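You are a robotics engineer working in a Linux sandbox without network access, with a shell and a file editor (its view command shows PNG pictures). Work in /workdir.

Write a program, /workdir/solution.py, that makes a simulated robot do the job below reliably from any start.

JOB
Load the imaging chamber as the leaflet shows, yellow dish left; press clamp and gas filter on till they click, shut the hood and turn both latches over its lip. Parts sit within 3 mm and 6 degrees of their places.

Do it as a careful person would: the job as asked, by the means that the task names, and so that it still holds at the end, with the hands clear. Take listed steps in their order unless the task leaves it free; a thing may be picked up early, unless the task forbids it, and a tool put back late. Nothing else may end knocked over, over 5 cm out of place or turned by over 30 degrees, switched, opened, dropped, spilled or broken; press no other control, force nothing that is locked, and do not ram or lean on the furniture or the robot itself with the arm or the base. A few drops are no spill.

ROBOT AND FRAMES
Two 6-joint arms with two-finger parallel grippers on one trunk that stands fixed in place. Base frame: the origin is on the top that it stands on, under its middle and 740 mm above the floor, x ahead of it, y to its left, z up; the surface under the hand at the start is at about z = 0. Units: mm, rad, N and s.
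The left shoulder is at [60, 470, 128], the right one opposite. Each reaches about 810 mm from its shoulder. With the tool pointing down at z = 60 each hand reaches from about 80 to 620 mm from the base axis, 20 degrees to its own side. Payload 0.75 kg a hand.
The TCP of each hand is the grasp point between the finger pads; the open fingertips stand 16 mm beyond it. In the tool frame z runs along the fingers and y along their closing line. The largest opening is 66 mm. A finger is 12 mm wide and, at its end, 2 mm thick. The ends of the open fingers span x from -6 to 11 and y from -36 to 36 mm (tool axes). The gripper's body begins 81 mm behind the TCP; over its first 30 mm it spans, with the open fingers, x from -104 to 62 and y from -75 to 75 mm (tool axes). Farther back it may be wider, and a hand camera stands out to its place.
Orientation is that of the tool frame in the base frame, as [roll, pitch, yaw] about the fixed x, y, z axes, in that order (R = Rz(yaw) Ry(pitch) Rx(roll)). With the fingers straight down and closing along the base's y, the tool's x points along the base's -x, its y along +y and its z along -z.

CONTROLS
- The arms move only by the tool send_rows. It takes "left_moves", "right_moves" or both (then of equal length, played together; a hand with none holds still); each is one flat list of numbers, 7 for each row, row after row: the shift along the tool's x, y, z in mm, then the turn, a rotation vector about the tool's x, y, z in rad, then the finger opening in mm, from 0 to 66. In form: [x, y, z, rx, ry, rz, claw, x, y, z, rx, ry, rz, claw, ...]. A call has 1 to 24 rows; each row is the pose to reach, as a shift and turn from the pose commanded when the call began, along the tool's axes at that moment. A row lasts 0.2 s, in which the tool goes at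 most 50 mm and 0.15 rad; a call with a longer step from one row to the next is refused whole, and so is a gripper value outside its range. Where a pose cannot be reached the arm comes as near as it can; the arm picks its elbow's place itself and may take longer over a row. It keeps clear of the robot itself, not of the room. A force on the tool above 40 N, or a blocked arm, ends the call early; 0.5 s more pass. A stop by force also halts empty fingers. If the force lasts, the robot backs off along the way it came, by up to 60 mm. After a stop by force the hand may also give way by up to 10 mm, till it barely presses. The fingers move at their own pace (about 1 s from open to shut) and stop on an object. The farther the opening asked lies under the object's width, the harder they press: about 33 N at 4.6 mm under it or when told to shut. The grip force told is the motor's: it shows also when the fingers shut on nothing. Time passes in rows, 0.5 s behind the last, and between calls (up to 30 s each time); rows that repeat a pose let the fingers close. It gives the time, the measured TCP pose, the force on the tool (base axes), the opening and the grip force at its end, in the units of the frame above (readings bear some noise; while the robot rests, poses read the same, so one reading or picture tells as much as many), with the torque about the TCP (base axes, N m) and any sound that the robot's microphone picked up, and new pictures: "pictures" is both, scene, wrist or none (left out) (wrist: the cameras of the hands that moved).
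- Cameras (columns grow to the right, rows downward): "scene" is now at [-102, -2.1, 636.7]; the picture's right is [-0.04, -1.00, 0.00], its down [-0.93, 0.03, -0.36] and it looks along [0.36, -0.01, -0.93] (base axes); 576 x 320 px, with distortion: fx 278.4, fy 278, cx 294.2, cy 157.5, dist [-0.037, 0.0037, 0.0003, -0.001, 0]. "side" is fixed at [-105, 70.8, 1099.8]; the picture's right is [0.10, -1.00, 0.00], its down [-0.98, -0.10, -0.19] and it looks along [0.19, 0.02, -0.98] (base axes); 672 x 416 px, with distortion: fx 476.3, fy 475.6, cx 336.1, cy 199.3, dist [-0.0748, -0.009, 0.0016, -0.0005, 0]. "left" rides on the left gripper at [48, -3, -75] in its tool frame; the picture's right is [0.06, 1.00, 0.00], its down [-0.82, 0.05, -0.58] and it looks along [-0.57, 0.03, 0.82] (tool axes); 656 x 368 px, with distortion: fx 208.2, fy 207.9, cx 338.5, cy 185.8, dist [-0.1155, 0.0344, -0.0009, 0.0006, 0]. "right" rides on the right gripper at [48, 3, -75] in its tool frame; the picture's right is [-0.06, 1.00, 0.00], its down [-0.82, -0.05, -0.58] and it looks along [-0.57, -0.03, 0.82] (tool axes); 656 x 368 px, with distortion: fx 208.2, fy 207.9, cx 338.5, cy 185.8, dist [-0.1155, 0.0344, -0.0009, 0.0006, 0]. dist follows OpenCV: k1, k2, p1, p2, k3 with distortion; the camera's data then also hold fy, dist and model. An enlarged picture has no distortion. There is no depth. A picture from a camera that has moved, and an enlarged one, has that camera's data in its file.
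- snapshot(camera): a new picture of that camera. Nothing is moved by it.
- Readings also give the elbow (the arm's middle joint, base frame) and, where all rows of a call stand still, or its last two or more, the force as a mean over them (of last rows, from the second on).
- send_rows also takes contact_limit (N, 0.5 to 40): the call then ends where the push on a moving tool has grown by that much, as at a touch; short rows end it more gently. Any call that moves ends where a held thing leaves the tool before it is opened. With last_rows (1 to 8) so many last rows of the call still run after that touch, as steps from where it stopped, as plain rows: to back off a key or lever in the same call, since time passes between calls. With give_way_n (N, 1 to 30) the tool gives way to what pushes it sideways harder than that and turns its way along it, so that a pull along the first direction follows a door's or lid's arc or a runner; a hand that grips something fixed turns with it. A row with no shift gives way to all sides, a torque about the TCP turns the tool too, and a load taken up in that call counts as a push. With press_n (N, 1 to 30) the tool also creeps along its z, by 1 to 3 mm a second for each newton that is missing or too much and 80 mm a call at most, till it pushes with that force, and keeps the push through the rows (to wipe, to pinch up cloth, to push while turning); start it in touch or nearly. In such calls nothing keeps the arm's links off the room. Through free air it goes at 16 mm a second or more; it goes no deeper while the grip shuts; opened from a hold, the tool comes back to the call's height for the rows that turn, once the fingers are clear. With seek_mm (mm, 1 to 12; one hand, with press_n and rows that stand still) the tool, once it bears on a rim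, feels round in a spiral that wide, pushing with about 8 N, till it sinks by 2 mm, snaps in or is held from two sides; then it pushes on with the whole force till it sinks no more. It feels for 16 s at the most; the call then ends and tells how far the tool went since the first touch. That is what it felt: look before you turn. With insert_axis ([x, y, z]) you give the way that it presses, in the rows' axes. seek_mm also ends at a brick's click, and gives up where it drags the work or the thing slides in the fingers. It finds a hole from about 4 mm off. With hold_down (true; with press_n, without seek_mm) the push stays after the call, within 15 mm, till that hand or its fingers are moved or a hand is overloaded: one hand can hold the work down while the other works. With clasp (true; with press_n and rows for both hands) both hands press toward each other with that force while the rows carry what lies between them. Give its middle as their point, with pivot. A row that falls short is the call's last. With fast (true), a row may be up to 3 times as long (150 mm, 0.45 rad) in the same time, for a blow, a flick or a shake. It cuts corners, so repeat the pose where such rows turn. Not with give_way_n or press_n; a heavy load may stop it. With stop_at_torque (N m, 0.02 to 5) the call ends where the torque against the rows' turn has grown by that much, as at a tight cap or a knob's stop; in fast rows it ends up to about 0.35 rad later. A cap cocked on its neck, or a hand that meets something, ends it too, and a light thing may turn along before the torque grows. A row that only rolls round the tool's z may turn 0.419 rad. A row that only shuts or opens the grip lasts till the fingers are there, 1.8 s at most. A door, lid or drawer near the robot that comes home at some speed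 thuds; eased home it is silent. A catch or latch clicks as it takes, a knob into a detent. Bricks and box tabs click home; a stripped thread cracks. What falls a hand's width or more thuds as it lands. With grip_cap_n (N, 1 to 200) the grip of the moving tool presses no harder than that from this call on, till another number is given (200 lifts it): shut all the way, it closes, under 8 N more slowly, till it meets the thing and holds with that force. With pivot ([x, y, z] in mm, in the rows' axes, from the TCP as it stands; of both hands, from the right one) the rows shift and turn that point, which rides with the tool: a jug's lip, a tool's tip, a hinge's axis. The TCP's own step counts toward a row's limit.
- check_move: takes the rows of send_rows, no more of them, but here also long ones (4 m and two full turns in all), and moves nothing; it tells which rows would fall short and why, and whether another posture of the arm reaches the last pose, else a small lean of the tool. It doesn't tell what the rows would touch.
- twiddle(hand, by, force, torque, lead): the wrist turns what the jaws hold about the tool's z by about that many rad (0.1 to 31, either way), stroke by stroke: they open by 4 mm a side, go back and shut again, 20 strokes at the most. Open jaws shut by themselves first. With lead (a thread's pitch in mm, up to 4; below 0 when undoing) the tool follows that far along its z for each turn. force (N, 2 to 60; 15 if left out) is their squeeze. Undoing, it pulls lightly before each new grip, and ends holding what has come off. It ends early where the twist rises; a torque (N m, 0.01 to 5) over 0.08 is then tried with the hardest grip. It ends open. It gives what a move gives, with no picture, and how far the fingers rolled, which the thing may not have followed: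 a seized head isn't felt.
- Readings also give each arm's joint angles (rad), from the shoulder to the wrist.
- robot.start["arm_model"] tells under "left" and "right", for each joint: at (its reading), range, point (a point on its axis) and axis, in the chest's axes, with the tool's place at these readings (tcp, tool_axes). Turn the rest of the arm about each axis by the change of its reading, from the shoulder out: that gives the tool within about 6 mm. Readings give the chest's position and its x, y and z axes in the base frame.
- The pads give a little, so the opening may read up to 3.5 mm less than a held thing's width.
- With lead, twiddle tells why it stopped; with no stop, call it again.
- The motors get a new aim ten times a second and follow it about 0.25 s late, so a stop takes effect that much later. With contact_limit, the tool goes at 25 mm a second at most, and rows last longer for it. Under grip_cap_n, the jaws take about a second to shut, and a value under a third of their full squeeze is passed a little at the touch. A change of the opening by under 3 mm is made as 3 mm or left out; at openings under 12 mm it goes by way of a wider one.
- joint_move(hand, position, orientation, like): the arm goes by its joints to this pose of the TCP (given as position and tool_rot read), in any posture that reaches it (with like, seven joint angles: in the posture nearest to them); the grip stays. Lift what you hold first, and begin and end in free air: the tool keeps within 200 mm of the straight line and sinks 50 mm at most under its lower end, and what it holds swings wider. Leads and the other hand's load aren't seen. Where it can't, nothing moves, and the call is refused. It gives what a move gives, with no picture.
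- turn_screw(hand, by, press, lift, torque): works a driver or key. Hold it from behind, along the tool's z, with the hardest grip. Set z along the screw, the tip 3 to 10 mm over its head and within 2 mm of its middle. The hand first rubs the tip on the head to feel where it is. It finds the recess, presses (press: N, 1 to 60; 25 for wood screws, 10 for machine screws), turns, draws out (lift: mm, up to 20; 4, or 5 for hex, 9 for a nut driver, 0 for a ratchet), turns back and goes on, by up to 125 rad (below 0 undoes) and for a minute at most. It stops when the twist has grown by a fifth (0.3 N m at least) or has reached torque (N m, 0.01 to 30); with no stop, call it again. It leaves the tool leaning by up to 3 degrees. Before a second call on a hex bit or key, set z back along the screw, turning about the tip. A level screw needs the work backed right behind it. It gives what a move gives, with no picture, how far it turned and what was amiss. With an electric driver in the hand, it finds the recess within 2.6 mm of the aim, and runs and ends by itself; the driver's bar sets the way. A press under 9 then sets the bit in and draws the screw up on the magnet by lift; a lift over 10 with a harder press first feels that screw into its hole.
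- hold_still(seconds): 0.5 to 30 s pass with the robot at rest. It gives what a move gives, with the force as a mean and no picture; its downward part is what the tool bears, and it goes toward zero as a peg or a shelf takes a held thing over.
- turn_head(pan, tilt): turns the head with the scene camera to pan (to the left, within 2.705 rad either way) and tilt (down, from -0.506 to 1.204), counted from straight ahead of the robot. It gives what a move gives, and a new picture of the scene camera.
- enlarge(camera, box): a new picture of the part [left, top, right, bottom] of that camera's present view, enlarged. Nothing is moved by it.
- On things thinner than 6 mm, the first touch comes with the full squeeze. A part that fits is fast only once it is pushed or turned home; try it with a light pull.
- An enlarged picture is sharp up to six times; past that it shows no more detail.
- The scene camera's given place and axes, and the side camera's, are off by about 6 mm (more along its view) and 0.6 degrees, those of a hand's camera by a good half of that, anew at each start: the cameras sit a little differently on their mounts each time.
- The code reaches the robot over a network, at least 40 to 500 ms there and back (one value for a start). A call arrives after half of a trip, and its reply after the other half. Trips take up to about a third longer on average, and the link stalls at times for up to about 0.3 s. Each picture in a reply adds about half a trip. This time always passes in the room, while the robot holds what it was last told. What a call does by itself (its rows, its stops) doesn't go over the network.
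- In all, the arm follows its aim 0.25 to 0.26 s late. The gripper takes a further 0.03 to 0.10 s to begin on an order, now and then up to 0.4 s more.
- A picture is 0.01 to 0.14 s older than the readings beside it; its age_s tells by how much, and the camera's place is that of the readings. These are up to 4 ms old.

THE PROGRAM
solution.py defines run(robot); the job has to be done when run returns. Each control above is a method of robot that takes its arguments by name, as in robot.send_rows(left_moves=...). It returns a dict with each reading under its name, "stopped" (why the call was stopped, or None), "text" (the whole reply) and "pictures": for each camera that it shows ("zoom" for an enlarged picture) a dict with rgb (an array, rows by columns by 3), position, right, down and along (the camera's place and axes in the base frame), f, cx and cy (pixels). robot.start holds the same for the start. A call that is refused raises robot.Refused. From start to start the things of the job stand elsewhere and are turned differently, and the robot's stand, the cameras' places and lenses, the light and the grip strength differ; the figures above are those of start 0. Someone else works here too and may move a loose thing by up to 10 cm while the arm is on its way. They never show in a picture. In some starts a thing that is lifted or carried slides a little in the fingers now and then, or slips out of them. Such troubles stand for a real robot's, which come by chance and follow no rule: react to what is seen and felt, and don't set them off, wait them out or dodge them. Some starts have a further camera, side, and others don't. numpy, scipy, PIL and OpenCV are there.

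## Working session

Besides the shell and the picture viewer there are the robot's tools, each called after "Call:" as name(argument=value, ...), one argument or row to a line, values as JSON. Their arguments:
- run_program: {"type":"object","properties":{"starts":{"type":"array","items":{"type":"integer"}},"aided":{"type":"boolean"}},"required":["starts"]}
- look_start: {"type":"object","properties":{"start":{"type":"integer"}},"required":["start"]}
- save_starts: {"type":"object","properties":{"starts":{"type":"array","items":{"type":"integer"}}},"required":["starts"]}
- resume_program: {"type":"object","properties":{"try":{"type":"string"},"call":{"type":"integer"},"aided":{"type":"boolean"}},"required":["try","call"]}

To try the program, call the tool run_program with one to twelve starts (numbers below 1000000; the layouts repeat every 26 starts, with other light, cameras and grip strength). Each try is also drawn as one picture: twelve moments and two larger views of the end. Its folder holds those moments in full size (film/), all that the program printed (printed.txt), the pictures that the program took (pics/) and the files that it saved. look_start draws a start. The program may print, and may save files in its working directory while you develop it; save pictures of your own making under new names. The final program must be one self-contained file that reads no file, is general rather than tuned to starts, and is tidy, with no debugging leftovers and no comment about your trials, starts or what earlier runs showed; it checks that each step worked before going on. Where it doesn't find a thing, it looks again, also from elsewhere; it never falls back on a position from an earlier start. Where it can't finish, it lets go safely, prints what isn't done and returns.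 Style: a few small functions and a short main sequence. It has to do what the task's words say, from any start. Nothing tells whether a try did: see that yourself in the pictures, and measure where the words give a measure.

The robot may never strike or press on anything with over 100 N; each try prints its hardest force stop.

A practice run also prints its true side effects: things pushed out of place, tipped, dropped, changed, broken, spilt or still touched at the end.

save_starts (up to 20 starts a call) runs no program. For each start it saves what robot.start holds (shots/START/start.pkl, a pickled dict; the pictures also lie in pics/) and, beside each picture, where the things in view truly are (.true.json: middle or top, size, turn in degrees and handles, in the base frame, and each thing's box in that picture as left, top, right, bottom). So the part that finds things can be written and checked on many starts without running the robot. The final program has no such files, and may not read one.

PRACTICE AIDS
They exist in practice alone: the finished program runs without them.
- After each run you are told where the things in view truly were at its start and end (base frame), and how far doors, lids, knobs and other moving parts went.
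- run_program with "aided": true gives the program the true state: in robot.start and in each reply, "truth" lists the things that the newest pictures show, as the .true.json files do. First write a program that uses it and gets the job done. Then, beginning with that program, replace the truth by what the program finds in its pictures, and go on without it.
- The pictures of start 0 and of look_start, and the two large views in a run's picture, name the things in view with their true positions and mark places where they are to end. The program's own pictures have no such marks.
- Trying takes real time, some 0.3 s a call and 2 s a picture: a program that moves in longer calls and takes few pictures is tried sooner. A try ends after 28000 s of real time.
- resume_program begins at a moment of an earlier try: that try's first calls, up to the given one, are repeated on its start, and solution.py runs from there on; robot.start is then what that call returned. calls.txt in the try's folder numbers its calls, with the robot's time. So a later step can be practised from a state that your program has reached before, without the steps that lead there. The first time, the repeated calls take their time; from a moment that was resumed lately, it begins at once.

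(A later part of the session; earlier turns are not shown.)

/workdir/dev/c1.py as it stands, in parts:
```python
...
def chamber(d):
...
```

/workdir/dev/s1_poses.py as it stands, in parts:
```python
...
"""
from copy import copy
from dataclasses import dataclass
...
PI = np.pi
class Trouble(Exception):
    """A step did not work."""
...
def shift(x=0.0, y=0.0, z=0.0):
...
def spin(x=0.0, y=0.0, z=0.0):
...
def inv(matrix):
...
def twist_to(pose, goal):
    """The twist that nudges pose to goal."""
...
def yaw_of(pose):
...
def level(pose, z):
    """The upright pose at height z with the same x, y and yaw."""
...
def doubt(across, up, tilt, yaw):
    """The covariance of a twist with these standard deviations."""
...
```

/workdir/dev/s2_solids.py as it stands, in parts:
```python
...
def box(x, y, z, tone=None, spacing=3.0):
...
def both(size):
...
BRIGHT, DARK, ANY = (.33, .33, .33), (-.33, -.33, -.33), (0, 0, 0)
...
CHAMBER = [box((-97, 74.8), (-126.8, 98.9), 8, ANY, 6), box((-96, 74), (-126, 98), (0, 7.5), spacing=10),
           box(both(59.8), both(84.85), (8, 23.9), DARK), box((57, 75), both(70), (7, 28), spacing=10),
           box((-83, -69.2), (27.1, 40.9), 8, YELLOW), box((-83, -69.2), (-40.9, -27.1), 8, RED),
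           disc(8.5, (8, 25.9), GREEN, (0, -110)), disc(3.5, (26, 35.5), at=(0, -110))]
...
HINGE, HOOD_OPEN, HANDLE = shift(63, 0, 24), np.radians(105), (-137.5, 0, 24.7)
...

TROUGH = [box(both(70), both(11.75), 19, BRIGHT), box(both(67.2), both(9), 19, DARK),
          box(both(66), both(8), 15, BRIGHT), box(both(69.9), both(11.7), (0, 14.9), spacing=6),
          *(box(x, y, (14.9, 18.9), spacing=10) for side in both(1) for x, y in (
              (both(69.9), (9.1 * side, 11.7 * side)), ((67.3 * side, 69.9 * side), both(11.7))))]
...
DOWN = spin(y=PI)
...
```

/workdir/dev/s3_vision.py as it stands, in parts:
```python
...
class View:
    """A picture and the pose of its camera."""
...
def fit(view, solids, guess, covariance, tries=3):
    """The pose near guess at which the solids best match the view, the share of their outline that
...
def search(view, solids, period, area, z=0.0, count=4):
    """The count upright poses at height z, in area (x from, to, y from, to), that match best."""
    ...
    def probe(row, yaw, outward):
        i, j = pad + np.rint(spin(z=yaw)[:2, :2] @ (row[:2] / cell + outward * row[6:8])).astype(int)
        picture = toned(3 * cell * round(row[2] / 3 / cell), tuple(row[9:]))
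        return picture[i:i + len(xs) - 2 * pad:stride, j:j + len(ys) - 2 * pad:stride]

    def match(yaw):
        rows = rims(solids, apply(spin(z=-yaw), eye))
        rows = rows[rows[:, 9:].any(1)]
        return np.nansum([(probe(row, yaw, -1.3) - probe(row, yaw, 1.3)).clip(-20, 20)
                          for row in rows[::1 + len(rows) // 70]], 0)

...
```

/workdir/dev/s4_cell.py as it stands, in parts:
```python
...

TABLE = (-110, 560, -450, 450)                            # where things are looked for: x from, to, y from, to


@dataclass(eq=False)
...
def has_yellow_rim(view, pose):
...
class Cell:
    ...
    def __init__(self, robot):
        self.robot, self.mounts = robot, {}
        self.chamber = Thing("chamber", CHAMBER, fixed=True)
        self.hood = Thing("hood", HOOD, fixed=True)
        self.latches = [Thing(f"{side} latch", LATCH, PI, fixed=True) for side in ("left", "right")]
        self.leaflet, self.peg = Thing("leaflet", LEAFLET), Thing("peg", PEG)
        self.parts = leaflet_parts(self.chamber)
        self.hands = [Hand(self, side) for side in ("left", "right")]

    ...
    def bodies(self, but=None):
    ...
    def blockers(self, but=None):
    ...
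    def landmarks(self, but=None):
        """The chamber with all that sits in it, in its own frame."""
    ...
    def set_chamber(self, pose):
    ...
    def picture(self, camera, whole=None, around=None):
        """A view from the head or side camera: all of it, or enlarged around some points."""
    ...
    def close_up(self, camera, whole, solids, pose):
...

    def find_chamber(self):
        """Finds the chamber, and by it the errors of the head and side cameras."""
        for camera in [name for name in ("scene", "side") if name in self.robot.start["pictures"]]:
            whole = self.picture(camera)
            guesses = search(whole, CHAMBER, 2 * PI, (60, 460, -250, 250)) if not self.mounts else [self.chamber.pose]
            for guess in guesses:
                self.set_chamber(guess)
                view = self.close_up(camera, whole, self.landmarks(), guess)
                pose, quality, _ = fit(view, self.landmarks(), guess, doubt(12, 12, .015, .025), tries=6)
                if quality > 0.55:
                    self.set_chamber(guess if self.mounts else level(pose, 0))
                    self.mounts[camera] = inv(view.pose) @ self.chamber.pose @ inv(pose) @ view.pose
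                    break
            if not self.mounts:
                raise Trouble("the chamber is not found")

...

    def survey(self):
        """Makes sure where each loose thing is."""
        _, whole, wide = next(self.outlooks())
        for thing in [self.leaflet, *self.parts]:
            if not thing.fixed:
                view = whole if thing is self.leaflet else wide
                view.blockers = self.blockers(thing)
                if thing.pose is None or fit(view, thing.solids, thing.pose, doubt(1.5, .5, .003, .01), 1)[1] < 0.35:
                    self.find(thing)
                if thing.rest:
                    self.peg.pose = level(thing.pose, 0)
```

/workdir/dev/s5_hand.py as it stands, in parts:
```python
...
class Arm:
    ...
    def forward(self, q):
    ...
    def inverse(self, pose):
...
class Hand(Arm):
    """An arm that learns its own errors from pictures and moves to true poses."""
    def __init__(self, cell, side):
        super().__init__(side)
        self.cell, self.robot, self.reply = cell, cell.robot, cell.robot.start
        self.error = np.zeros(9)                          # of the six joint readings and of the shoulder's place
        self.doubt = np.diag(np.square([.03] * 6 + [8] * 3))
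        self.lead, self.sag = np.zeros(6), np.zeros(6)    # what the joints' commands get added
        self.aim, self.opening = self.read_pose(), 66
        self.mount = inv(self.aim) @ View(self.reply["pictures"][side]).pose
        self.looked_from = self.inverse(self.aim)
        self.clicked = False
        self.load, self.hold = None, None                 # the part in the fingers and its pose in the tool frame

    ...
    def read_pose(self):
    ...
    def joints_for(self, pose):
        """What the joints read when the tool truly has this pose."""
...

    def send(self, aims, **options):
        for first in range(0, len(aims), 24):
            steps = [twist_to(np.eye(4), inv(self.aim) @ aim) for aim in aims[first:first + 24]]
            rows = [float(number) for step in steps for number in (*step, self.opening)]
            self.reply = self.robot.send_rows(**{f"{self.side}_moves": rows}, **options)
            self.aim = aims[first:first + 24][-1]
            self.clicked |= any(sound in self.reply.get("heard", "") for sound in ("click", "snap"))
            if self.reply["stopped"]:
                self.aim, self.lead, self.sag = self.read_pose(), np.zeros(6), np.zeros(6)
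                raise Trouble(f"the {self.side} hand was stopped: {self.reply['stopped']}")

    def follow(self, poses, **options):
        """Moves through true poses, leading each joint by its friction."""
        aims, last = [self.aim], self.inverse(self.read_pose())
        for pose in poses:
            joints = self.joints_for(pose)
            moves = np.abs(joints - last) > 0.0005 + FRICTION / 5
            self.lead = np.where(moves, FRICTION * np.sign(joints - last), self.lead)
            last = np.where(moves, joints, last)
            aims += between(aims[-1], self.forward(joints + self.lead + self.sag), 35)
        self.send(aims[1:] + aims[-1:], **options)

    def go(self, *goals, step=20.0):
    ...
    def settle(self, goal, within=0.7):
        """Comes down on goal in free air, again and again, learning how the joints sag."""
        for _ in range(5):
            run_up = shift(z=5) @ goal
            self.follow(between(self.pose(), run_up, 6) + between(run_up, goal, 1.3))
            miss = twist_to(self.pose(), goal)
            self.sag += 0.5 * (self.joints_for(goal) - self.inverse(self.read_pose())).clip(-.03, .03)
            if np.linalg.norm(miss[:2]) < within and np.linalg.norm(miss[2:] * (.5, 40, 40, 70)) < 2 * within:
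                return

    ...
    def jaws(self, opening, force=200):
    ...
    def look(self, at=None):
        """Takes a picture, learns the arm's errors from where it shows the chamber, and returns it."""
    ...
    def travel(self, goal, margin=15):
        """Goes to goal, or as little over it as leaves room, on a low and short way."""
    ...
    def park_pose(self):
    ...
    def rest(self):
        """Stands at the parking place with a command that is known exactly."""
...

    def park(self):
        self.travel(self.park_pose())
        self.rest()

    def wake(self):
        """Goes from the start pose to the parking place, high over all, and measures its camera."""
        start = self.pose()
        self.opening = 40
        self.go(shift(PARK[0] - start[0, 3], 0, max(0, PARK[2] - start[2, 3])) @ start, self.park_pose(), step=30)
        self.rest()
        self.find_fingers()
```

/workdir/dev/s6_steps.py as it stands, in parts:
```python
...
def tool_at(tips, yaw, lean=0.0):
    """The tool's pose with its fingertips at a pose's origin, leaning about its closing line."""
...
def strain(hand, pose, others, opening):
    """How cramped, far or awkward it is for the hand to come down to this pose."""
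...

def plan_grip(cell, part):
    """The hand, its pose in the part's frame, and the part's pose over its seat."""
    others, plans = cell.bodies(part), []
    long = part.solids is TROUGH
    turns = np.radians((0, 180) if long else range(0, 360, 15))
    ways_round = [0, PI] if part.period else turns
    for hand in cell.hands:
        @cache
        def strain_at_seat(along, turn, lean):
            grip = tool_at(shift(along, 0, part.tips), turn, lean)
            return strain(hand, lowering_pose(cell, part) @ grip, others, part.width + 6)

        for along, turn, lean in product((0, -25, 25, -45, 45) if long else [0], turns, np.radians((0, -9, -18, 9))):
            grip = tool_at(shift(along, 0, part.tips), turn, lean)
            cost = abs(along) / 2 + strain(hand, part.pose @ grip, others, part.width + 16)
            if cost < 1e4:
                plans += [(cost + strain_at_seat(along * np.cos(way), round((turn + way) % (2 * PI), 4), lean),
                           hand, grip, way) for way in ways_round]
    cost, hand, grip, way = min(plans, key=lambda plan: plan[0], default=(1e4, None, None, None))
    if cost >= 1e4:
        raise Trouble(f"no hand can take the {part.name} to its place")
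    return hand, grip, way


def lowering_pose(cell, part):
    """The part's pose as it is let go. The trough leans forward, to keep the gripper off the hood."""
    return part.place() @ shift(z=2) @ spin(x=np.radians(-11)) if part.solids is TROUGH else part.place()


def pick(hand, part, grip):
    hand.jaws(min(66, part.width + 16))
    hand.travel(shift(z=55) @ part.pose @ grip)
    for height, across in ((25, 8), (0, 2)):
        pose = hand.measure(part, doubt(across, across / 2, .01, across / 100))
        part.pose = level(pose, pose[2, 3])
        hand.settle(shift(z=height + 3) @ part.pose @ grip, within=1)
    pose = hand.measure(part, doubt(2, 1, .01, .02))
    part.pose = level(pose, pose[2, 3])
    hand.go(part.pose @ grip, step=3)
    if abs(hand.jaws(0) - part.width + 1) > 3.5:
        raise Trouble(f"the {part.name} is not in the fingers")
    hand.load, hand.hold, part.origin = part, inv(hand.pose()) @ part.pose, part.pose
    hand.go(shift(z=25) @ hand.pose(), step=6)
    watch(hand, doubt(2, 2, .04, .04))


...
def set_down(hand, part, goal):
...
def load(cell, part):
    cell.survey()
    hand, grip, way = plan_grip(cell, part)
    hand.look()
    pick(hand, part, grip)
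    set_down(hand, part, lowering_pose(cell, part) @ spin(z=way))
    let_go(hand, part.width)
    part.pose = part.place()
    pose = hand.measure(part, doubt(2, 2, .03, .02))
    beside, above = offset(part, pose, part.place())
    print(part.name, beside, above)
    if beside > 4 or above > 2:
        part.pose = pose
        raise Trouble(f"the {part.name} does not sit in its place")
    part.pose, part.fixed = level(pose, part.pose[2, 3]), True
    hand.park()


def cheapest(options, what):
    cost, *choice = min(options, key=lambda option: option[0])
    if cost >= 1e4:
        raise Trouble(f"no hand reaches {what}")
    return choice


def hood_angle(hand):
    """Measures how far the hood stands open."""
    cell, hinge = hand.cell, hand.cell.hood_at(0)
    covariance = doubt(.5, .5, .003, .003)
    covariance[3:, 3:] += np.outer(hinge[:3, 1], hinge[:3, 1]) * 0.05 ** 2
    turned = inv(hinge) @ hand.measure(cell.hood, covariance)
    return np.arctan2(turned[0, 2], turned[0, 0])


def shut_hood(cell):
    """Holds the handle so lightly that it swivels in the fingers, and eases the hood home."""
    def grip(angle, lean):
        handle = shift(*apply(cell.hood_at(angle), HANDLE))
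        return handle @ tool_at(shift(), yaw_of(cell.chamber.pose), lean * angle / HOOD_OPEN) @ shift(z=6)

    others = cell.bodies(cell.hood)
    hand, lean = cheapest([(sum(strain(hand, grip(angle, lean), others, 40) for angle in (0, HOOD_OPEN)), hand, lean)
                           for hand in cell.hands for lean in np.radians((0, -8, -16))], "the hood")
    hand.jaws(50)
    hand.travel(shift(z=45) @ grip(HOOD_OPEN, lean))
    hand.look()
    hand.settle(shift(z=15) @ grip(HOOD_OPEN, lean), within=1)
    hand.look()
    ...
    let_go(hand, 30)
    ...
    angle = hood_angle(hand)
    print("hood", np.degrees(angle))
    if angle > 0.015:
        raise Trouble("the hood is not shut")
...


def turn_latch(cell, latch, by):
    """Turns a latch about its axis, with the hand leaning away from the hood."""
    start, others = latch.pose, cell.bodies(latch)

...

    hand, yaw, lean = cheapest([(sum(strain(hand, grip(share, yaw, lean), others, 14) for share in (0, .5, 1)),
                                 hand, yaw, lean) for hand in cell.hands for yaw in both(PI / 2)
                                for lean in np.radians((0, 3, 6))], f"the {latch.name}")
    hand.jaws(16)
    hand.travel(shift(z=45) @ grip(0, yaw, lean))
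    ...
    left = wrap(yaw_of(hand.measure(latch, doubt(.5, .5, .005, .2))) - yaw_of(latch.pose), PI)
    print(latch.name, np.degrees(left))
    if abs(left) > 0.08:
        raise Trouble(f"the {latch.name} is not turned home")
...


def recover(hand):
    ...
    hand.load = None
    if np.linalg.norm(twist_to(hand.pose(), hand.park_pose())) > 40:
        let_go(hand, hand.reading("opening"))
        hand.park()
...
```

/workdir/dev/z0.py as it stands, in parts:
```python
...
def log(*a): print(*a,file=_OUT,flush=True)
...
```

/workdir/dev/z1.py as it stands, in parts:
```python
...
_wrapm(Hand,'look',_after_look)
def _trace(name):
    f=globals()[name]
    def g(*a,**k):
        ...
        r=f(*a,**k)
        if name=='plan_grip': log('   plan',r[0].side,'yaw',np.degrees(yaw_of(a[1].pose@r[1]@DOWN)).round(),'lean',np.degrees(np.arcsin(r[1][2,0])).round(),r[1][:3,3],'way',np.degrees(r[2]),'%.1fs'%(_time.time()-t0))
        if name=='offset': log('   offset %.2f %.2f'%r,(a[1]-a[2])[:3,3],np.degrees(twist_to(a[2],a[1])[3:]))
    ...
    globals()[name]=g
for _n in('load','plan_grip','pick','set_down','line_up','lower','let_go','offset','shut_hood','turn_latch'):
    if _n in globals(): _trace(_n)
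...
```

```bash
cd /workdir; sed -n '/>> load cover of the red/,/>> load clamp/p' runs/025_start3/log.txt | grep -v "look err\|LEAFLET" | cut -c1-130 | head -50; for s in 3 4; do grep "fit " runs/025_start$s/log.txt | awk '{split($4,a,"="); k=$3; if(!(k in m)||a[2]<m[k]){m[k]=a[2];f[k]=$2}} END{for(k in m) printf "%s %s(#%s) ", k,m[k],f[k]; print ""}'; done
```

```text
>> load cover of the red dish
    fit 140 COVER q=0.94 n=102 d=[-0.1 -0.  -0. ] [0. 0. 0.]
    fit 141 CLAMP q=0.99 n=220 d=[ 0.1  0.  -0. ] [ 0. -0. -0.]
    fit 142 FILTER q=0.74 n=49 d=[-0.1 -0.  -0. ] [-0. -0.  0.]
>> plan_grip cover of the red dish
   plan right yaw 90.0 lean -0.0 [ 0.   2.6 18.5] way 270.0 0.4s
right t=405 rows 1 at [ 237.1 -472.4  256.7] F [5.7 1.  4.8] open 49.5 
    fit 143 marks q=0.70 n=972 d=[1.6 1.4 2.9] [ 0.2 -0.1 -0.1]
>> pick cover of the red dish
right t=407 rows 1 at [ 236.6 -472.7  255.5] F [4.1 1.  0.6] open 56.6 
right t=411 rows 16 at [ 231.5 -286.9   76.3] F [-3.8 -5.2  1. ] open 56.6 
right t=412 rows 1 at [ 231.4 -286.5   75.7] F [-4.3 -5.8 -2.3] open 56.6 
    fit 144 marks q=0.65 n=832 d=[-0.   0.8 -1.7] [-0.1 -0.3  0.2]
    fit 145 COVER q=0.89 n=102 d=[-0.1 -1.5 -0.9] [ 0.2 -0.  -0.1]
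right t=416 rows 10 at [ 228.7 -289.6   46.5] F [1.6 0.  5.8] open 56.6 
  settled miss [-0.7 -0.6 -0.9] [-0.6  0.2  0. ] sag [  1.  -13.2 -10.3  -3.2   1.9   2. ]
right t=417 rows 1 at [ 228.6 -289.7   46.4] F [-0.1  0.6  5.7] open 56.6 
    fit 146 marks q=0.65 n=748 d=[ 0.6 -0.1  0.4] [ 0.1 -0.1 -0. ]
    fit 147 COVER q=0.00 n=102 d=[ 0. -0. -0.] [ 0.  0. -0.]
    fit 148 COVER q=0.00 n=102 d=[-0.3 -0.3 -0. ] [ 0. -0.  0.]
>> let_go
right t=419 rows 1 at [ 228.2 -290.1   46.2] F [1.8 1.4 3.5] open 65.5 
right t=421 rows 7 at [ 228.7 -289.1   74.8] F [ 0.5  1.  -7.7] open 65.5 
right t=425 rows 16 at [ 249.4 -470.7  261.5] F [-4.6  0.1 -6.3] open 65.5 
>> load cover of the red dish
    fit 150 COVER q=0.00 n=102 d=[0. 0. 0.] [-0.  0. -0.]
    fit 151 COVER q=0.86 n=102 d=[ 1.6 -0.7 -0.2] [ 0.   0.  -0.2]
    fit 152 CLAMP q=0.98 n=220 d=[ 0.1  0.  -0. ] [-0. -0. -0.]
    fit 153 FILTER q=0.74 n=49 d=[-0.1 -0.  -0. ] [-0. -0.  0.]
>> plan_grip cover of the red dish
   plan right yaw 90.0 lean -0.0 [ 0.   2.6 18.5] way 270.0 0.4s
right t=431 rows 1 at [ 236.6 -472.2  256.4] F [6.2 1.6 3.3] open 65.5 
    fit 154 marks q=0.69 n=972 d=[-3.3  2.   3.3] [0.3 0.3 0.1]
>> pick cover of the red dish
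right t=433 rows 1 at [ 237.1 -472.9  256.3] F [7.2 0.  4.4] open 56.6 
right t=437 rows 20 at [ 225.5 -205.1   74. ] F [-4.8 -8.   0.4] open 56.6 
right t=438 rows 1 at [ 225.6 -204.9   74. ] F [-4.  -7.6  0.5] open 56.6 
    fit 155 marks q=0.68 n=789 d=[ 0.9 -0.6  0.1] [ 0.1 -0.3  0. ]
    fit 156 COVER q=0.87 n=102 d=[ 0.3 -1.  -0.5] [ 0.2 -0.1 -0.1]
right t=442 rows 9 at [ 225.9 -204.5   47.6] F [-1.   1.1  5.3] open 56.6 
  settled miss [ 0.1 -0.6 -1.6] [-0.1  0.2 -0.2] sag [ -0.3 -11.3  -9.6  -1.8   1.    1.7]
right t=443 rows 1 at [ 225.9 -204.7   47.5] F [0.3 0.6 5. ] open 56.6 
    fit 157 marks q=0.62 n=749 d=[0.3 0.1 0.3] [ 0.  -0.2  0. ]
    fit 158 COVER q=0.89 n=102 d=[0.1 0.2 0.1] [ 0.1 -0.  -0. ]
right t=446 rows 9 at [ 225.9 -204.2   20.4] F [0.4 1.3 5.3] open 56.6 
  settled miss [ 0.1 -0.7  0.7] [-0.1  0.1 -0.2] sag [ -1.3 -12.4  -9.6  -1.3   2.9   2.1]
right t=447 rows 1 at [ 225.8 -204.3   20.2] F [ 0.6 -0.6  4.5] open 56.6 
    fit 159 marks q=0.67 n=456 d=[ 0.1  0.4 -0. ] [-0.  -0.1 -0. ]
    fit 160 COVER q=0.84 n=102 d=[-0.1  0.2 -0.1] [ 0.1  0.  -0. ]
right t=448 rows 2 at [ 225.7 -205.2   16.9] F [-1.6 -2.9  2. ] open 56.6 
CARRIER 0.85(#53) TROUGH 0.57(#26) other 0.65(#0) DISH 0.39(#65) CLAMP 0.77(#186) marks 0.00(#78) FILTER 0.62(#201) COVER 0.00(#147) HOOD 0.80(#215) LATCH 0.45(#219) LEAFLET 0.98(#4) 
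CARRIER 0.70(#61) TROUGH 0.57(#24) other 0.64(#0) DISH 0.29(#65) CLAMP 0.72(#179) marks 0.00(#122) FILTER 0.61(#198) COVER 0.60(#129) HOOD 0.79(#206) LATCH 0.44(#210) LEAFLET 0.96(#64) 
```

```bash
cd /workdir/dev; python3 - <<'E'
def sub(p,old,new,cnt=1):
    s=open(p).read(); assert old in s,(p,old); open(p,'w').write(s.replace(old,new) if cnt==0 else s.replace(old,new,cnt))
def between_(p,a,b,new):
    s=open(p).read(); i=s.index(a); j=s.index(b,i) if b else len(s); open(p,'w').write(s[:i]+new+s[j:])
sub('s2_solids.py','box(both(70), both(11.75), 19, BRIGHT)','box(both(70), both(11.75), 19, ANY)')
sub('s3_vision.py','''tuple(row[9:]))
''','''tuple(row[9:]) if row[9:].any() else BRIGHT)
''')
sub('s3_vision.py','''        rows = rows[rows[:, 9:].any(1)]
''','')
between_('s5_hand.py','    def send(self','    def follow(','''    def rows(self, aims):
        steps = [twist_to(np.eye(4), inv(self.aim) @ aim) for aim in aims]
        return {f"{self.side}_moves": [float(number) for step in steps for number in (*step, self.opening)]}

    def reaches(self, poses, spare):
        """Whether the robot's own guard lets the hand come to these poses, with some mm to spare."""
        inward = shift(*-spare * poses[0][:2, 3] / np.linalg.norm(poses[0][:2, 3]), -spare / 2)
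        aims = [self.forward(self.joints_for(inward @ pose) + self.sag) for pose in (shift(z=60) @ poses[0], *poses)]
        return "short" not in self.robot.check_move(**self.rows(aims))["text"]

    def send(self, aims, **options):
        for first in range(0, len(aims), 24):
            self.reply = self.robot.send_rows(**self.rows(aims[first:first + 24]), **options)
            self.aim = aims[first:first + 24][-1]
            self.clicked |= any(sound in self.reply.get("heard", "") for sound in ("click", "snap"))
            if self.reply["stopped"] or "out of reach" in self.reply["text"]:
                self.aim, self.lead, self.sag = self.read_pose(), np.zeros(6), np.zeros(6)
                raise Trouble(f"the {self.side} hand was stopped: {self.reply['stopped'] or 'out of reach'}")

''')
sub('s5_hand.py','''            self.sag += 0.5 * (self.joints_for(goal) - self.inverse(self.read_pose())).clip(-.03, .03)
''','''            self.sag = (self.sag + 0.5 * (self.joints_for(goal) - self.inverse(self.read_pose()))).clip(-.03, .03)
''')
between_('s5_hand.py','    def park(self)','    def wake(','''    def parked(self):
        return np.linalg.norm(twist_to(self.read_pose(), self.park_pose())) < 20

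    def park(self):
        if not self.parked():
            self.travel(self.park_pose())
            self.rest()

''')
between_('s4_cell.py','    def find_chamber(','    def survey(','''    def find_chamber(self, camera):
        """Finds the chamber with the head or side camera, and by it that camera's errors."""
        whole = self.picture(camera)
        for guess in [self.chamber.pose] if self.mounts else search(whole, CHAMBER, 2 * PI, (60, 460, -250, 250)):
            self.set_chamber(guess)
            view = self.close_up(camera, whole, self.landmarks(), guess)
            pose, quality, _ = fit(view, self.landmarks(), guess, doubt(12, 12, .015, .025), tries=6)
            if quality > 0.55:
                self.set_chamber(guess if self.mounts else level(pose, 0))
                self.mounts[camera] = inv(view.pose) @ self.chamber.pose @ inv(pose) @ view.pose
                return True
        return False

    def set_up(self):
        """Parks the hands and ties all cameras to the chamber."""
        for hand in self.hands:
            hand.wake()
        for pan, tilt in ((0, 1.2), (0.25, 1.1), (-0.25, 1.1), (0, 1.0)):
            self.robot.turn_head(pan=pan, tilt=tilt)
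            if self.find_chamber("scene"):
                break
        else:
            raise Trouble("the chamber is not found")
        self.cameras = ["scene"] + ["side"] * ("side" in self.robot.start["pictures"] and self.find_chamber("side"))
        for hand in self.hands:
            hand.look()

    def outlooks(self):
        """Ever more views of the table: the camera's name, its whole view, and the view to search."""
        for camera in self.cameras:
            whole = self.picture(camera)
            yield camera, whole, self.picture(camera, whole, box(TABLE[:2], both(400), 0).corners)
        for (x, y), hand in product(LOOKOUTS, self.hands):
            self.park()
            with suppress(Trouble):
                hand.travel(shift(x, y * hand.sign, 130) @ spin(z=hand.yaw) @ DOWN, margin=40)
            self.mounts[hand.side] = inv(hand.nominal_camera()) @ hand.look().pose
            whole = self.picture(hand.side)
            yield hand.side, whole, whole

    def park(self):
        for hand in self.hands:
            hand.park()

    def find(self, thing):
        """Looks for a loose thing all over the table."""
        thing.pose = None
        for camera, whole, wide in self.outlooks():
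            wide = whole if thing is self.leaflet else wide
            wide.blockers = self.blockers(self.peg)
            for guess in search(wide, thing.solids, thing.period, TABLE, thing.rest, 5):
                view = self.close_up(camera, whole, thing.solids, guess)
                view.blockers = wide.blockers
                pose, quality, _ = fit(view, thing.solids, guess, doubt(4, .7, .004, .04))
                if quality > 0.55 and thing.yellow in (None, has_yellow_rim(view, pose)):
                    thing.pose = level(pose, thing.rest)
                    return self.park()
        raise Trouble(f"the {thing.name} is not found")

''')
sub('s4_cell.py','''        self.robot, self.mounts = robot, {}
''','''        self.robot, self.cameras, self.mounts = robot, [], {}
''')
sub('s4_cell.py','''y from, to
''','''y from, to
LOOKOUTS = ((330, 230), (120, 260))                       # from where the hands look for what is hidden
''')
sub('s1_poses.py','from copy import copy','from contextlib import suppress\nfrom copy import copy')
sub('s5_hand.py','''        self.mount = inv(self.aim) @ View(self.reply["pictures"][side]).pose
''','''        self.mount = self.told_mount = inv(self.aim) @ View(self.reply["pictures"][side]).pose
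''')
sub('s4_cell.py','''            self.mounts[hand.side] = inv(hand.nominal_camera()) @ hand.look().pose
''','''            true_pose = hand.look().pose
            self.mounts[hand.side] = inv(hand.read_pose() @ hand.told_mount) @ true_pose
''')
between_('s6_steps.py','def plan_grip(','def lowering_pose(','''def cheapest(plans, what):
    """Of plans (cost, hand, ways, choice), the hand and choice of the best whose ways are in reach."""
    trials = [(plan[0] + extra, spare, *plan[1:]) for plan in plans if plan[0] < 1e4
              for spare, extra in ((12, 0), (6, 30), (0, 150))]
    for _, spare, hand, ways, choice in sorted(trials, key=lambda trial: trial[0])[:150]:
        if all(hand.reaches(way, spare) for way in ways):
            return hand, choice
    raise Trouble(f"no hand reaches {what}")


def plan_grip(cell, part):
    """The hand, its pose in the part's frame, and the pose at which the part is let go."""
    others, plans = cell.bodies(part), []
    long = part.solids is TROUGH
    turns = np.radians((0, 180) if long else range(0, 360, 15))
    for hand in cell.hands:
        @cache
        def strain_at_seat(along, turn, lean):
            grip = tool_at(shift(along, 0, part.tips), turn, lean)
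            return strain(hand, lowering_pose(cell, part) @ grip, others, part.width + 6)

        for along, turn, lean in product((0, -25, 25, -45, 45) if long else [0], turns, np.radians((0, -9, -18, 9))):
            grip = tool_at(shift(along, 0, part.tips), turn, lean)
            cost = abs(along) / 2 + strain(hand, part.pose @ grip, others, part.width + 16)
            for way in ([0, PI] if part.period else turns) if cost < 1e4 else []:
                goal = lowering_pose(cell, part) @ spin(z=way)
                plans.append((cost + strain_at_seat(along * np.cos(way), round((turn + way) % (2 * PI), 4), lean),
                              hand, ([part.pose @ grip], [goal @ grip]), (grip, goal)))
    return cheapest(plans, f"the {part.name} and its place")


''')
sub('s6_steps.py','''    hand, grip, way = plan_grip(cell, part)
    hand.look()
    pick(hand, part, grip)
    set_down(hand, part, lowering_pose(cell, part) @ spin(z=way))
''','''    hand, (grip, goal) = plan_grip(cell, part)
    pick(hand, part, grip)
    set_down(hand, part, goal)
''')
sub('s6_steps.py','''    hand.jaws(min(66, part.width + 16))
    hand.travel(''','''    hand.jaws(min(66, part.width + 16))
    hand.look()
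    hand.travel(''')
s=open('s6_steps.py').read(); i=s.rindex('def cheapest('); j=s.index('def hood_angle'); open('s6_steps.py','w').write(s[:i]+s[j:])
between_('s6_steps.py','    others = cell.bodies(cell.hood)','    hand.jaws(50)','''    others, plans = cell.bodies(cell.hood), []
    for hand, lean in product(cell.hands, np.radians((0, -8, -16))):
        way = [grip(angle, lean) for angle in (HOOD_OPEN, 0)]
        plans.append((sum(strain(hand, pose, others, 40) for pose in way), hand, [[pose] for pose in way], lean))
    hand, lean = cheapest(plans, "the hood")
''')
between_('s6_steps.py','    hand, yaw, lean = cheapest(','    hand.jaws(16)','''    for hand, yaw, lean in product(cell.hands, both(PI / 2), np.radians((0, 3, 6))):
        way = [grip(share, yaw, lean) for share in (0, .5, 1)]
        plans.append((sum(strain(hand, pose, others, 14) for pose in way), hand, [way], (yaw, lean)))
    hand.opening = 16
    hand, (yaw, lean) = cheapest(plans, f"the {latch.name}")
''')
sub('s6_steps.py','    start, others = latch.pose, cell.bodies(latch)','    start, others, plans = latch.pose, cell.bodies(latch), []')
sub('s6_steps.py','    hand.opening = 16\n','')
sub('s6_steps.py','''    if np.linalg.norm(twist_to(hand.pose(), hand.park_pose())) > 40:
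''','''    if not hand.parked():
''')
sub('s6_steps.py','''    for hand in cell.hands:
        hand.wake()
    robot.turn_head(pan=0, tilt=1.2)
    cell.find_chamber()
''','''    cell.set_up()
''')
# the opening is part of what the guard checks
sub('s5_hand.py','''    def rows(self, aims):''','''    def rows(self, aims, opening):''')
sub('s5_hand.py','''for number in (*step, self.opening)]}''','''for number in (*step, opening)]}''')
sub('s5_hand.py','def reaches(self, poses, spare):','def reaches(self, poses, opening, spare):')
sub('s5_hand.py','self.rows(aims))["text"]','self.rows(aims, opening))["text"]')
sub('s5_hand.py','self.rows(aims[first:first + 24]),','self.rows(aims[first:first + 24], self.opening),')
sub('s6_steps.py','def cheapest(plans, what):','def cheapest(plans, opening, what):')
sub('s6_steps.py','hand.reaches(way, spare)','hand.reaches(way, opening, spare)')
sub('s6_steps.py','cheapest(plans, f"the {part.name} and','cheapest(plans, part.width + 16, f"the {part.name} and')
sub('s6_steps.py','cheapest(plans, "the hood")','cheapest(plans, 40, "the hood")')
sub('s6_steps.py','cheapest(plans, f"the {latch.name}")','cheapest(plans, 16, f"the {latch.name}")')
sub('z1.py',"""np.degrees(yaw_of(a[1].pose@r[1]@DOWN)).round(),'lean',np.degrees(np.arcsin(r[1][2,0])).round(),r[1][:3,3],'way',np.degrees(r[2]),""","""np.degrees(yaw_of(a[1].pose@r[1][0]@DOWN)).round(),'lean',np.degrees(np.arcsin(r[1][0][2,0])).round(),r[1][0][:3,3],'seat yaw',np.degrees(yaw_of(r[1][1]@r[1][0]@DOWN)).round(),""")
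sub('z1.py',"def _trace(name):","""_reaches=Hand.reaches
def _r2(h,poses,opening,spare):
    r=_reaches(h,poses,opening,spare)
    if not r or spare<12: log('   reaches',h.side,poses[0][:3,3],spare,r)
    return r
Hand.reaches=_r2
_print=print
def print(*a,**k):
    _print(*a,**k)
    if 'file' not in k: log('!!',*a)
def _trace(name):""")
sub('z1.py',"'turn_latch'):","'turn_latch','recover'):")
sub('s6_steps.py','''    print(part.name, beside, above)
''','')
sub('s6_steps.py','''    print("hood", np.degrees(angle))
''','')
sub('s6_steps.py','''    print(latch.name, np.degrees(left))
''','')
E
./b.sh
```

```text
(no output)
```

Call:
run_program(
  starts=[1,2,5,6,7],
  aided=true,
)

```text
start 1: the program ran to its end; ended at 816 s after 539 calls; force stops 0; side effects: none; picture: runs/027_start1/film.png
truly, at the start (base frame, mm): wick trough middle [253.0, 232.0, 10.0], turned -86.0 degrees; dish carrier middle [171.0, 263.0, 17.0], turned -93.0 degrees; imaging dish middle [99.0, -271.0, 7.0], turned -90.0 degrees; dish cover middle [76.0, -176.0, 5.0], turned -74.0 degrees; imaging dish middle [12.0, -108.0, 7.0], turned -80.0 degrees; dish cover middle [173.0, -203.0, 5.0], turned -128.0 degrees; dish clamp middle [90.0, 270.0, 8.0], turned -87.0 degrees; gas filter middle [309.0, -230.0, 24.0], turned -101.0 degrees; chamber hood middle [266.0, 20.0, 85.0], turned to 105.0 degrees (shut 0.0, open 105.0); leaflet middle [393.0, 366.0, 133.0], turned -87.0 degrees; right hood latch middle [87.0, -36.0, 38.0], turned to 0.0 degrees (shut 90.0, open 0.0); filter peg middle [309.0, -230.0, 7.0], turned -101.0 degrees; left hood latch middle [87.0, 76.0, 38.0], turned to 0.0 degrees (shut 90.0, open 0.0)
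truly, at the end (base frame, mm): wick trough middle [197.0, 20.0, 26.0], turned -90.0 degrees; dish carrier middle [147.0, 20.0, 33.0], turned -90.0 degrees; imaging dish middle [147.0, 54.0, 26.0], turned -77.0 degrees; dish cover middle [147.0, 55.0, 31.0], turned -74.0 degrees; imaging dish middle [146.0, -14.0, 26.0], turned -64.0 degrees; dish cover middle [146.0, -13.0, 31.0], turned -129.0 degrees; dish clamp middle [147.0, 20.0, 45.0], turned -90.0 degrees; gas filter middle [165.0, -90.0, 42.0], turned -101.0 degrees; leaflet middle [393.0, 366.0, 133.0], turned -87.0 degrees; filter peg middle [308.0, -231.0, 7.0], turned -101.0 degrees
truly, parts that move: chamber hood turns from 0 (shut) to 105 (open) degrees: 105 at the start, -0 to 105 on the way, -0 at the end; right hood latch turns from 90 (shut) to 0 (open) degrees: 0 at the start, 0 to 90 on the way, 90 at the end; left hood latch turns from 90 (shut) to 0 (open) degrees: 0 at the start, 0 to 90 on the way, 90 at the end
the left hand was stopped: stopped in row 6 (left hand): the held thing left the tool; the commanded pose is now the measured one

start 2: the program ran to its end; ended at 868 s after 505 calls; force stops 0; side effects: none; picture: runs/027_start2/film.png
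truly, at the start (base frame, mm): wick trough middle [260.0, 280.0, 10.0], turned -92.0 degrees; dish carrier middle [155.0, 281.0, 17.0], turned -107.0 degrees; imaging dish middle [8.0, -217.0, 7.0], turned -100.0 degrees; dish cover middle [158.0, -110.0, 5.0], turned -101.0 degrees; imaging dish middle [9.0, -129.0, 7.0], turned -115.0 degrees; dish cover middle [212.0, -211.0, 5.0], turned -102.0 degrees; dish clamp middle [11.0, 239.0, 8.0], turned -70.0 degrees; gas filter middle [306.0, -193.0, 24.0], turned -81.0 degrees; leaflet middle [394.0, 328.0, 133.0], turned -90.0 degrees; filter peg middle [306.0, -193.0, 7.0], turned -81.0 degrees; chamber hood middle [266.0, 70.0, 85.0], turned to 105.0 degrees (shut 0.0, open 105.0)
truly, at the end (base frame, mm): wick trough middle [197.0, 70.0, 26.0], turned -90.0 degrees; dish carrier middle [145.0, 70.0, 33.0], turned -90.0 degrees; imaging dish middle [146.0, 103.0, 26.0], turned -103.0 degrees; dish cover middle [146.0, 102.0, 31.0], turned -70.0 degrees; imaging dish middle [146.0, 36.0, 26.0], turned -120.0 degrees; dish cover middle [146.0, 37.0, 31.0], turned -131.0 degrees; dish clamp middle [145.0, 70.0, 45.0], turned -90.0 degrees; gas filter middle [165.0, -40.0, 42.0], turned -81.0 degrees; leaflet middle [394.0, 328.0, 133.0], turned -90.0 degrees; filter peg middle [306.0, -193.0, 7.0], turned -81.0 degrees; left hood latch middle [88.0, 125.0, 38.0], turned to 90.0 degrees (shut 90.0, open 0.0)
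truly, parts that move: chamber hood turns from 0 (shut) to 105 (open) degrees: 105 at the start, -0 to 105 on the way, -0 at the end; left hood latch turns from 90 (shut) to 0 (open) degrees: 0 at the start, 0 to 90 on the way, 90 at the end; right hood latch turns from 90 (shut) to 0 (open) degrees: 0 at the start, 0 to 90 on the way, 90 at the end
the red dish is not where it was

start 5: the program ran to its end; ended at 735 s after 474 calls; force stops 0; side effects: none; picture: runs/027_start5/film.png
truly, at the start (base frame, mm): wick trough middle [320.0, 253.0, 10.0], turned -70.0 degrees; dish carrier middle [203.0, 255.0, 17.0], turned -103.0 degrees; imaging dish middle [5.0, -228.0, 7.0], turned -60.0 degrees; dish cover middle [176.0, -170.0, 5.0], turned -121.0 degrees; imaging dish middle [24.0, -157.0, 7.0], turned -109.0 degrees; dish cover middle [276.0, -218.0, 5.0], turned -80.0 degrees; dish clamp middle [8.0, 130.0, 8.0], turned -97.0 degrees; gas filter middle [404.0, -208.0, 24.0], turned -106.0 degrees; chamber hood middle [316.0, 20.0, 85.0], turned to 105.0 degrees (shut 0.0, open 105.0); filter peg middle [404.0, -208.0, 7.0], turned -106.0 degrees; left hood latch middle [137.0, 76.0, 38.0], turned to 0.0 degrees (shut 90.0, open 0.0); right hood latch middle [137.0, -36.0, 38.0], turned to 0.0 degrees (shut 90.0, open 0.0); leaflet middle [487.0, 376.0, 133.0], turned -92.0 degrees
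truly, at the end (base frame, mm): wick trough middle [247.0, 19.0, 26.0], turned -90.0 degrees; dish carrier middle [196.0, 20.0, 33.0], turned -90.0 degrees; imaging dish middle [196.0, 55.0, 26.0], turned -60.0 degrees; dish cover middle [196.0, 55.0, 31.0], turned -121.0 degrees; imaging dish middle [196.0, -13.0, 26.0], turned -139.0 degrees; dish cover middle [196.0, -12.0, 31.0], turned -81.0 degrees; dish clamp middle [196.0, 20.0, 45.0], turned -90.0 degrees; gas filter middle [215.0, -90.0, 42.0], turned -107.0 degrees; leaflet middle [487.0, 376.0, 133.0], turned -92.0 degrees; filter peg middle [404.0, -208.0, 7.0], turned -106.0 degrees
truly, parts that move: chamber hood turns from 0 (shut) to 105 (open) degrees: 105 at the start, -0 to 105 on the way, -0 at the end; left hood latch turns from 90 (shut) to 0 (open) degrees: 0 at the start, 0 to 90 on the way, 90 at the end; right hood latch turns from 90 (shut) to 0 (open) degrees: 0 at the start, 0 to 90 on the way, 90 at the end

start 6: the program ran to its end; ended at 710 s after 430 calls; force stops 0; side effects: none; picture: runs/027_start6/film.png
truly, at the start (base frame, mm): wick trough middle [261.0, 282.0, 10.0], turned -90.0 degrees; dish carrier middle [144.0, 277.0, 17.0], turned -82.0 degrees; imaging dish middle [53.0, -254.0, 7.0], turned -99.0 degrees; dish cover middle [218.0, -136.0, 5.0], turned -72.0 degrees; imaging dish middle [92.0, -104.0, 7.0], turned -107.0 degrees; dish cover middle [225.0, -219.0, 5.0], turned -91.0 degrees; dish clamp middle [25.0, 293.0, 8.0], turned -59.0 degrees; gas filter middle [307.0, -167.0, 24.0], turned -61.0 degrees; leaflet middle [401.0, 338.0, 133.0], turned -92.0 degrees; chamber hood middle [266.0, 70.0, 85.0], turned to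 105.0 degrees (shut 0.0, open 105.0); filter peg middle [307.0, -167.0, 7.0], turned -61.0 degrees; left hood latch middle [87.0, 126.0, 38.0], turned to 0.0 degrees (shut 90.0, open 0.0)
truly, at the end (base frame, mm): wick trough middle [197.0, 69.0, 26.0], turned -90.0 degrees; dish carrier middle [146.0, 69.0, 33.0], turned -90.0 degrees; imaging dish middle [147.0, 104.0, 26.0], turned -100.0 degrees; dish cover middle [147.0, 105.0, 31.0], turned -88.0 degrees; imaging dish middle [146.0, 35.0, 26.0], turned -107.0 degrees; dish cover middle [146.0, 36.0, 31.0], turned -92.0 degrees; dish clamp middle [146.0, 69.0, 45.0], turned -90.0 degrees; gas filter middle [165.0, -40.0, 42.0], turned -62.0 degrees; leaflet middle [401.0, 338.0, 133.0], turned -92.0 degrees; filter peg middle [307.0, -168.0, 7.0], turned -61.0 degrees; left hood latch middle [88.0, 125.0, 38.0], turned to 90.0 degrees (shut 90.0, open 0.0)
truly, parts that move: chamber hood turns from 0 (shut) to 105 (open) degrees: 105 at the start, -0 to 105 on the way, -0 at the end; left hood latch turns from 90 (shut) to 0 (open) degrees: 0 at the start, 0 to 90 on the way, 90 at the end; right hood latch turns from 90 (shut) to 0 (open) degrees: 0 at the start, 0 to 90 on the way, 90 at the end

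start 7: the program ran to its end; ended at 878 s after 486 calls; force stops 0; side effects: none; picture: runs/027_start7/film.png
truly, at the start (base frame, mm): wick trough middle [313.0, 283.0, 10.0], turned -87.0 degrees; dish carrier middle [202.0, 242.0, 17.0], turned -71.0 degrees; imaging dish middle [98.0, -301.0, 7.0], turned -85.0 degrees; dish cover middle [279.0, -223.0, 5.0], turned -99.0 degrees; imaging dish middle [68.0, -100.0, 7.0], turned -91.0 degrees; dish cover middle [234.0, -299.0, 5.0], turned -92.0 degrees; dish clamp middle [43.0, 227.0, 8.0], turned -83.0 degrees; gas filter middle [369.0, -166.0, 24.0], turned -96.0 degrees; chamber hood middle [316.0, 20.0, 85.0], turned to 105.0 degrees (shut 0.0, open 105.0); leaflet middle [453.0, 349.0, 133.0], turned -93.0 degrees; filter peg middle [369.0, -166.0, 7.0], turned -96.0 degrees; right hood latch middle [137.0, -36.0, 38.0], turned to 0.0 degrees (shut 90.0, open 0.0); left hood latch middle [137.0, 76.0, 38.0], turned to 0.0 degrees (shut 90.0, open 0.0)
truly, at the end (base frame, mm): wick trough middle [247.0, 19.0, 26.0], turned -90.0 degrees; dish carrier middle [197.0, 19.0, 33.0], turned -90.0 degrees; imaging dish middle [197.0, 54.0, 26.0], turned -85.0 degrees; dish cover middle [197.0, 54.0, 31.0], turned -99.0 degrees; imaging dish middle [197.0, -14.0, 26.0], turned -121.0 degrees; dish cover middle [196.0, -14.0, 31.0], turned -122.0 degrees; dish clamp middle [197.0, 19.0, 45.0], turned -90.0 degrees; gas filter middle [215.0, -90.0, 42.0], turned -81.0 degrees; leaflet middle [453.0, 349.0, 133.0], turned -93.0 degrees; filter peg middle [369.0, -166.0, 7.0], turned -96.0 degrees
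truly, parts that move: chamber hood turns from 0 (shut) to 105 (open) degrees: 105 at the start, -0 to 105 on the way, -0 at the end; right hood latch turns from 90 (shut) to 0 (open) degrees: 0 at the start, 0 to 90 on the way, 90 at the end; left hood latch turns from 90 (shut) to 0 (open) degrees: 0 at the start, 0 to 90 on the way, 90 at the end
```

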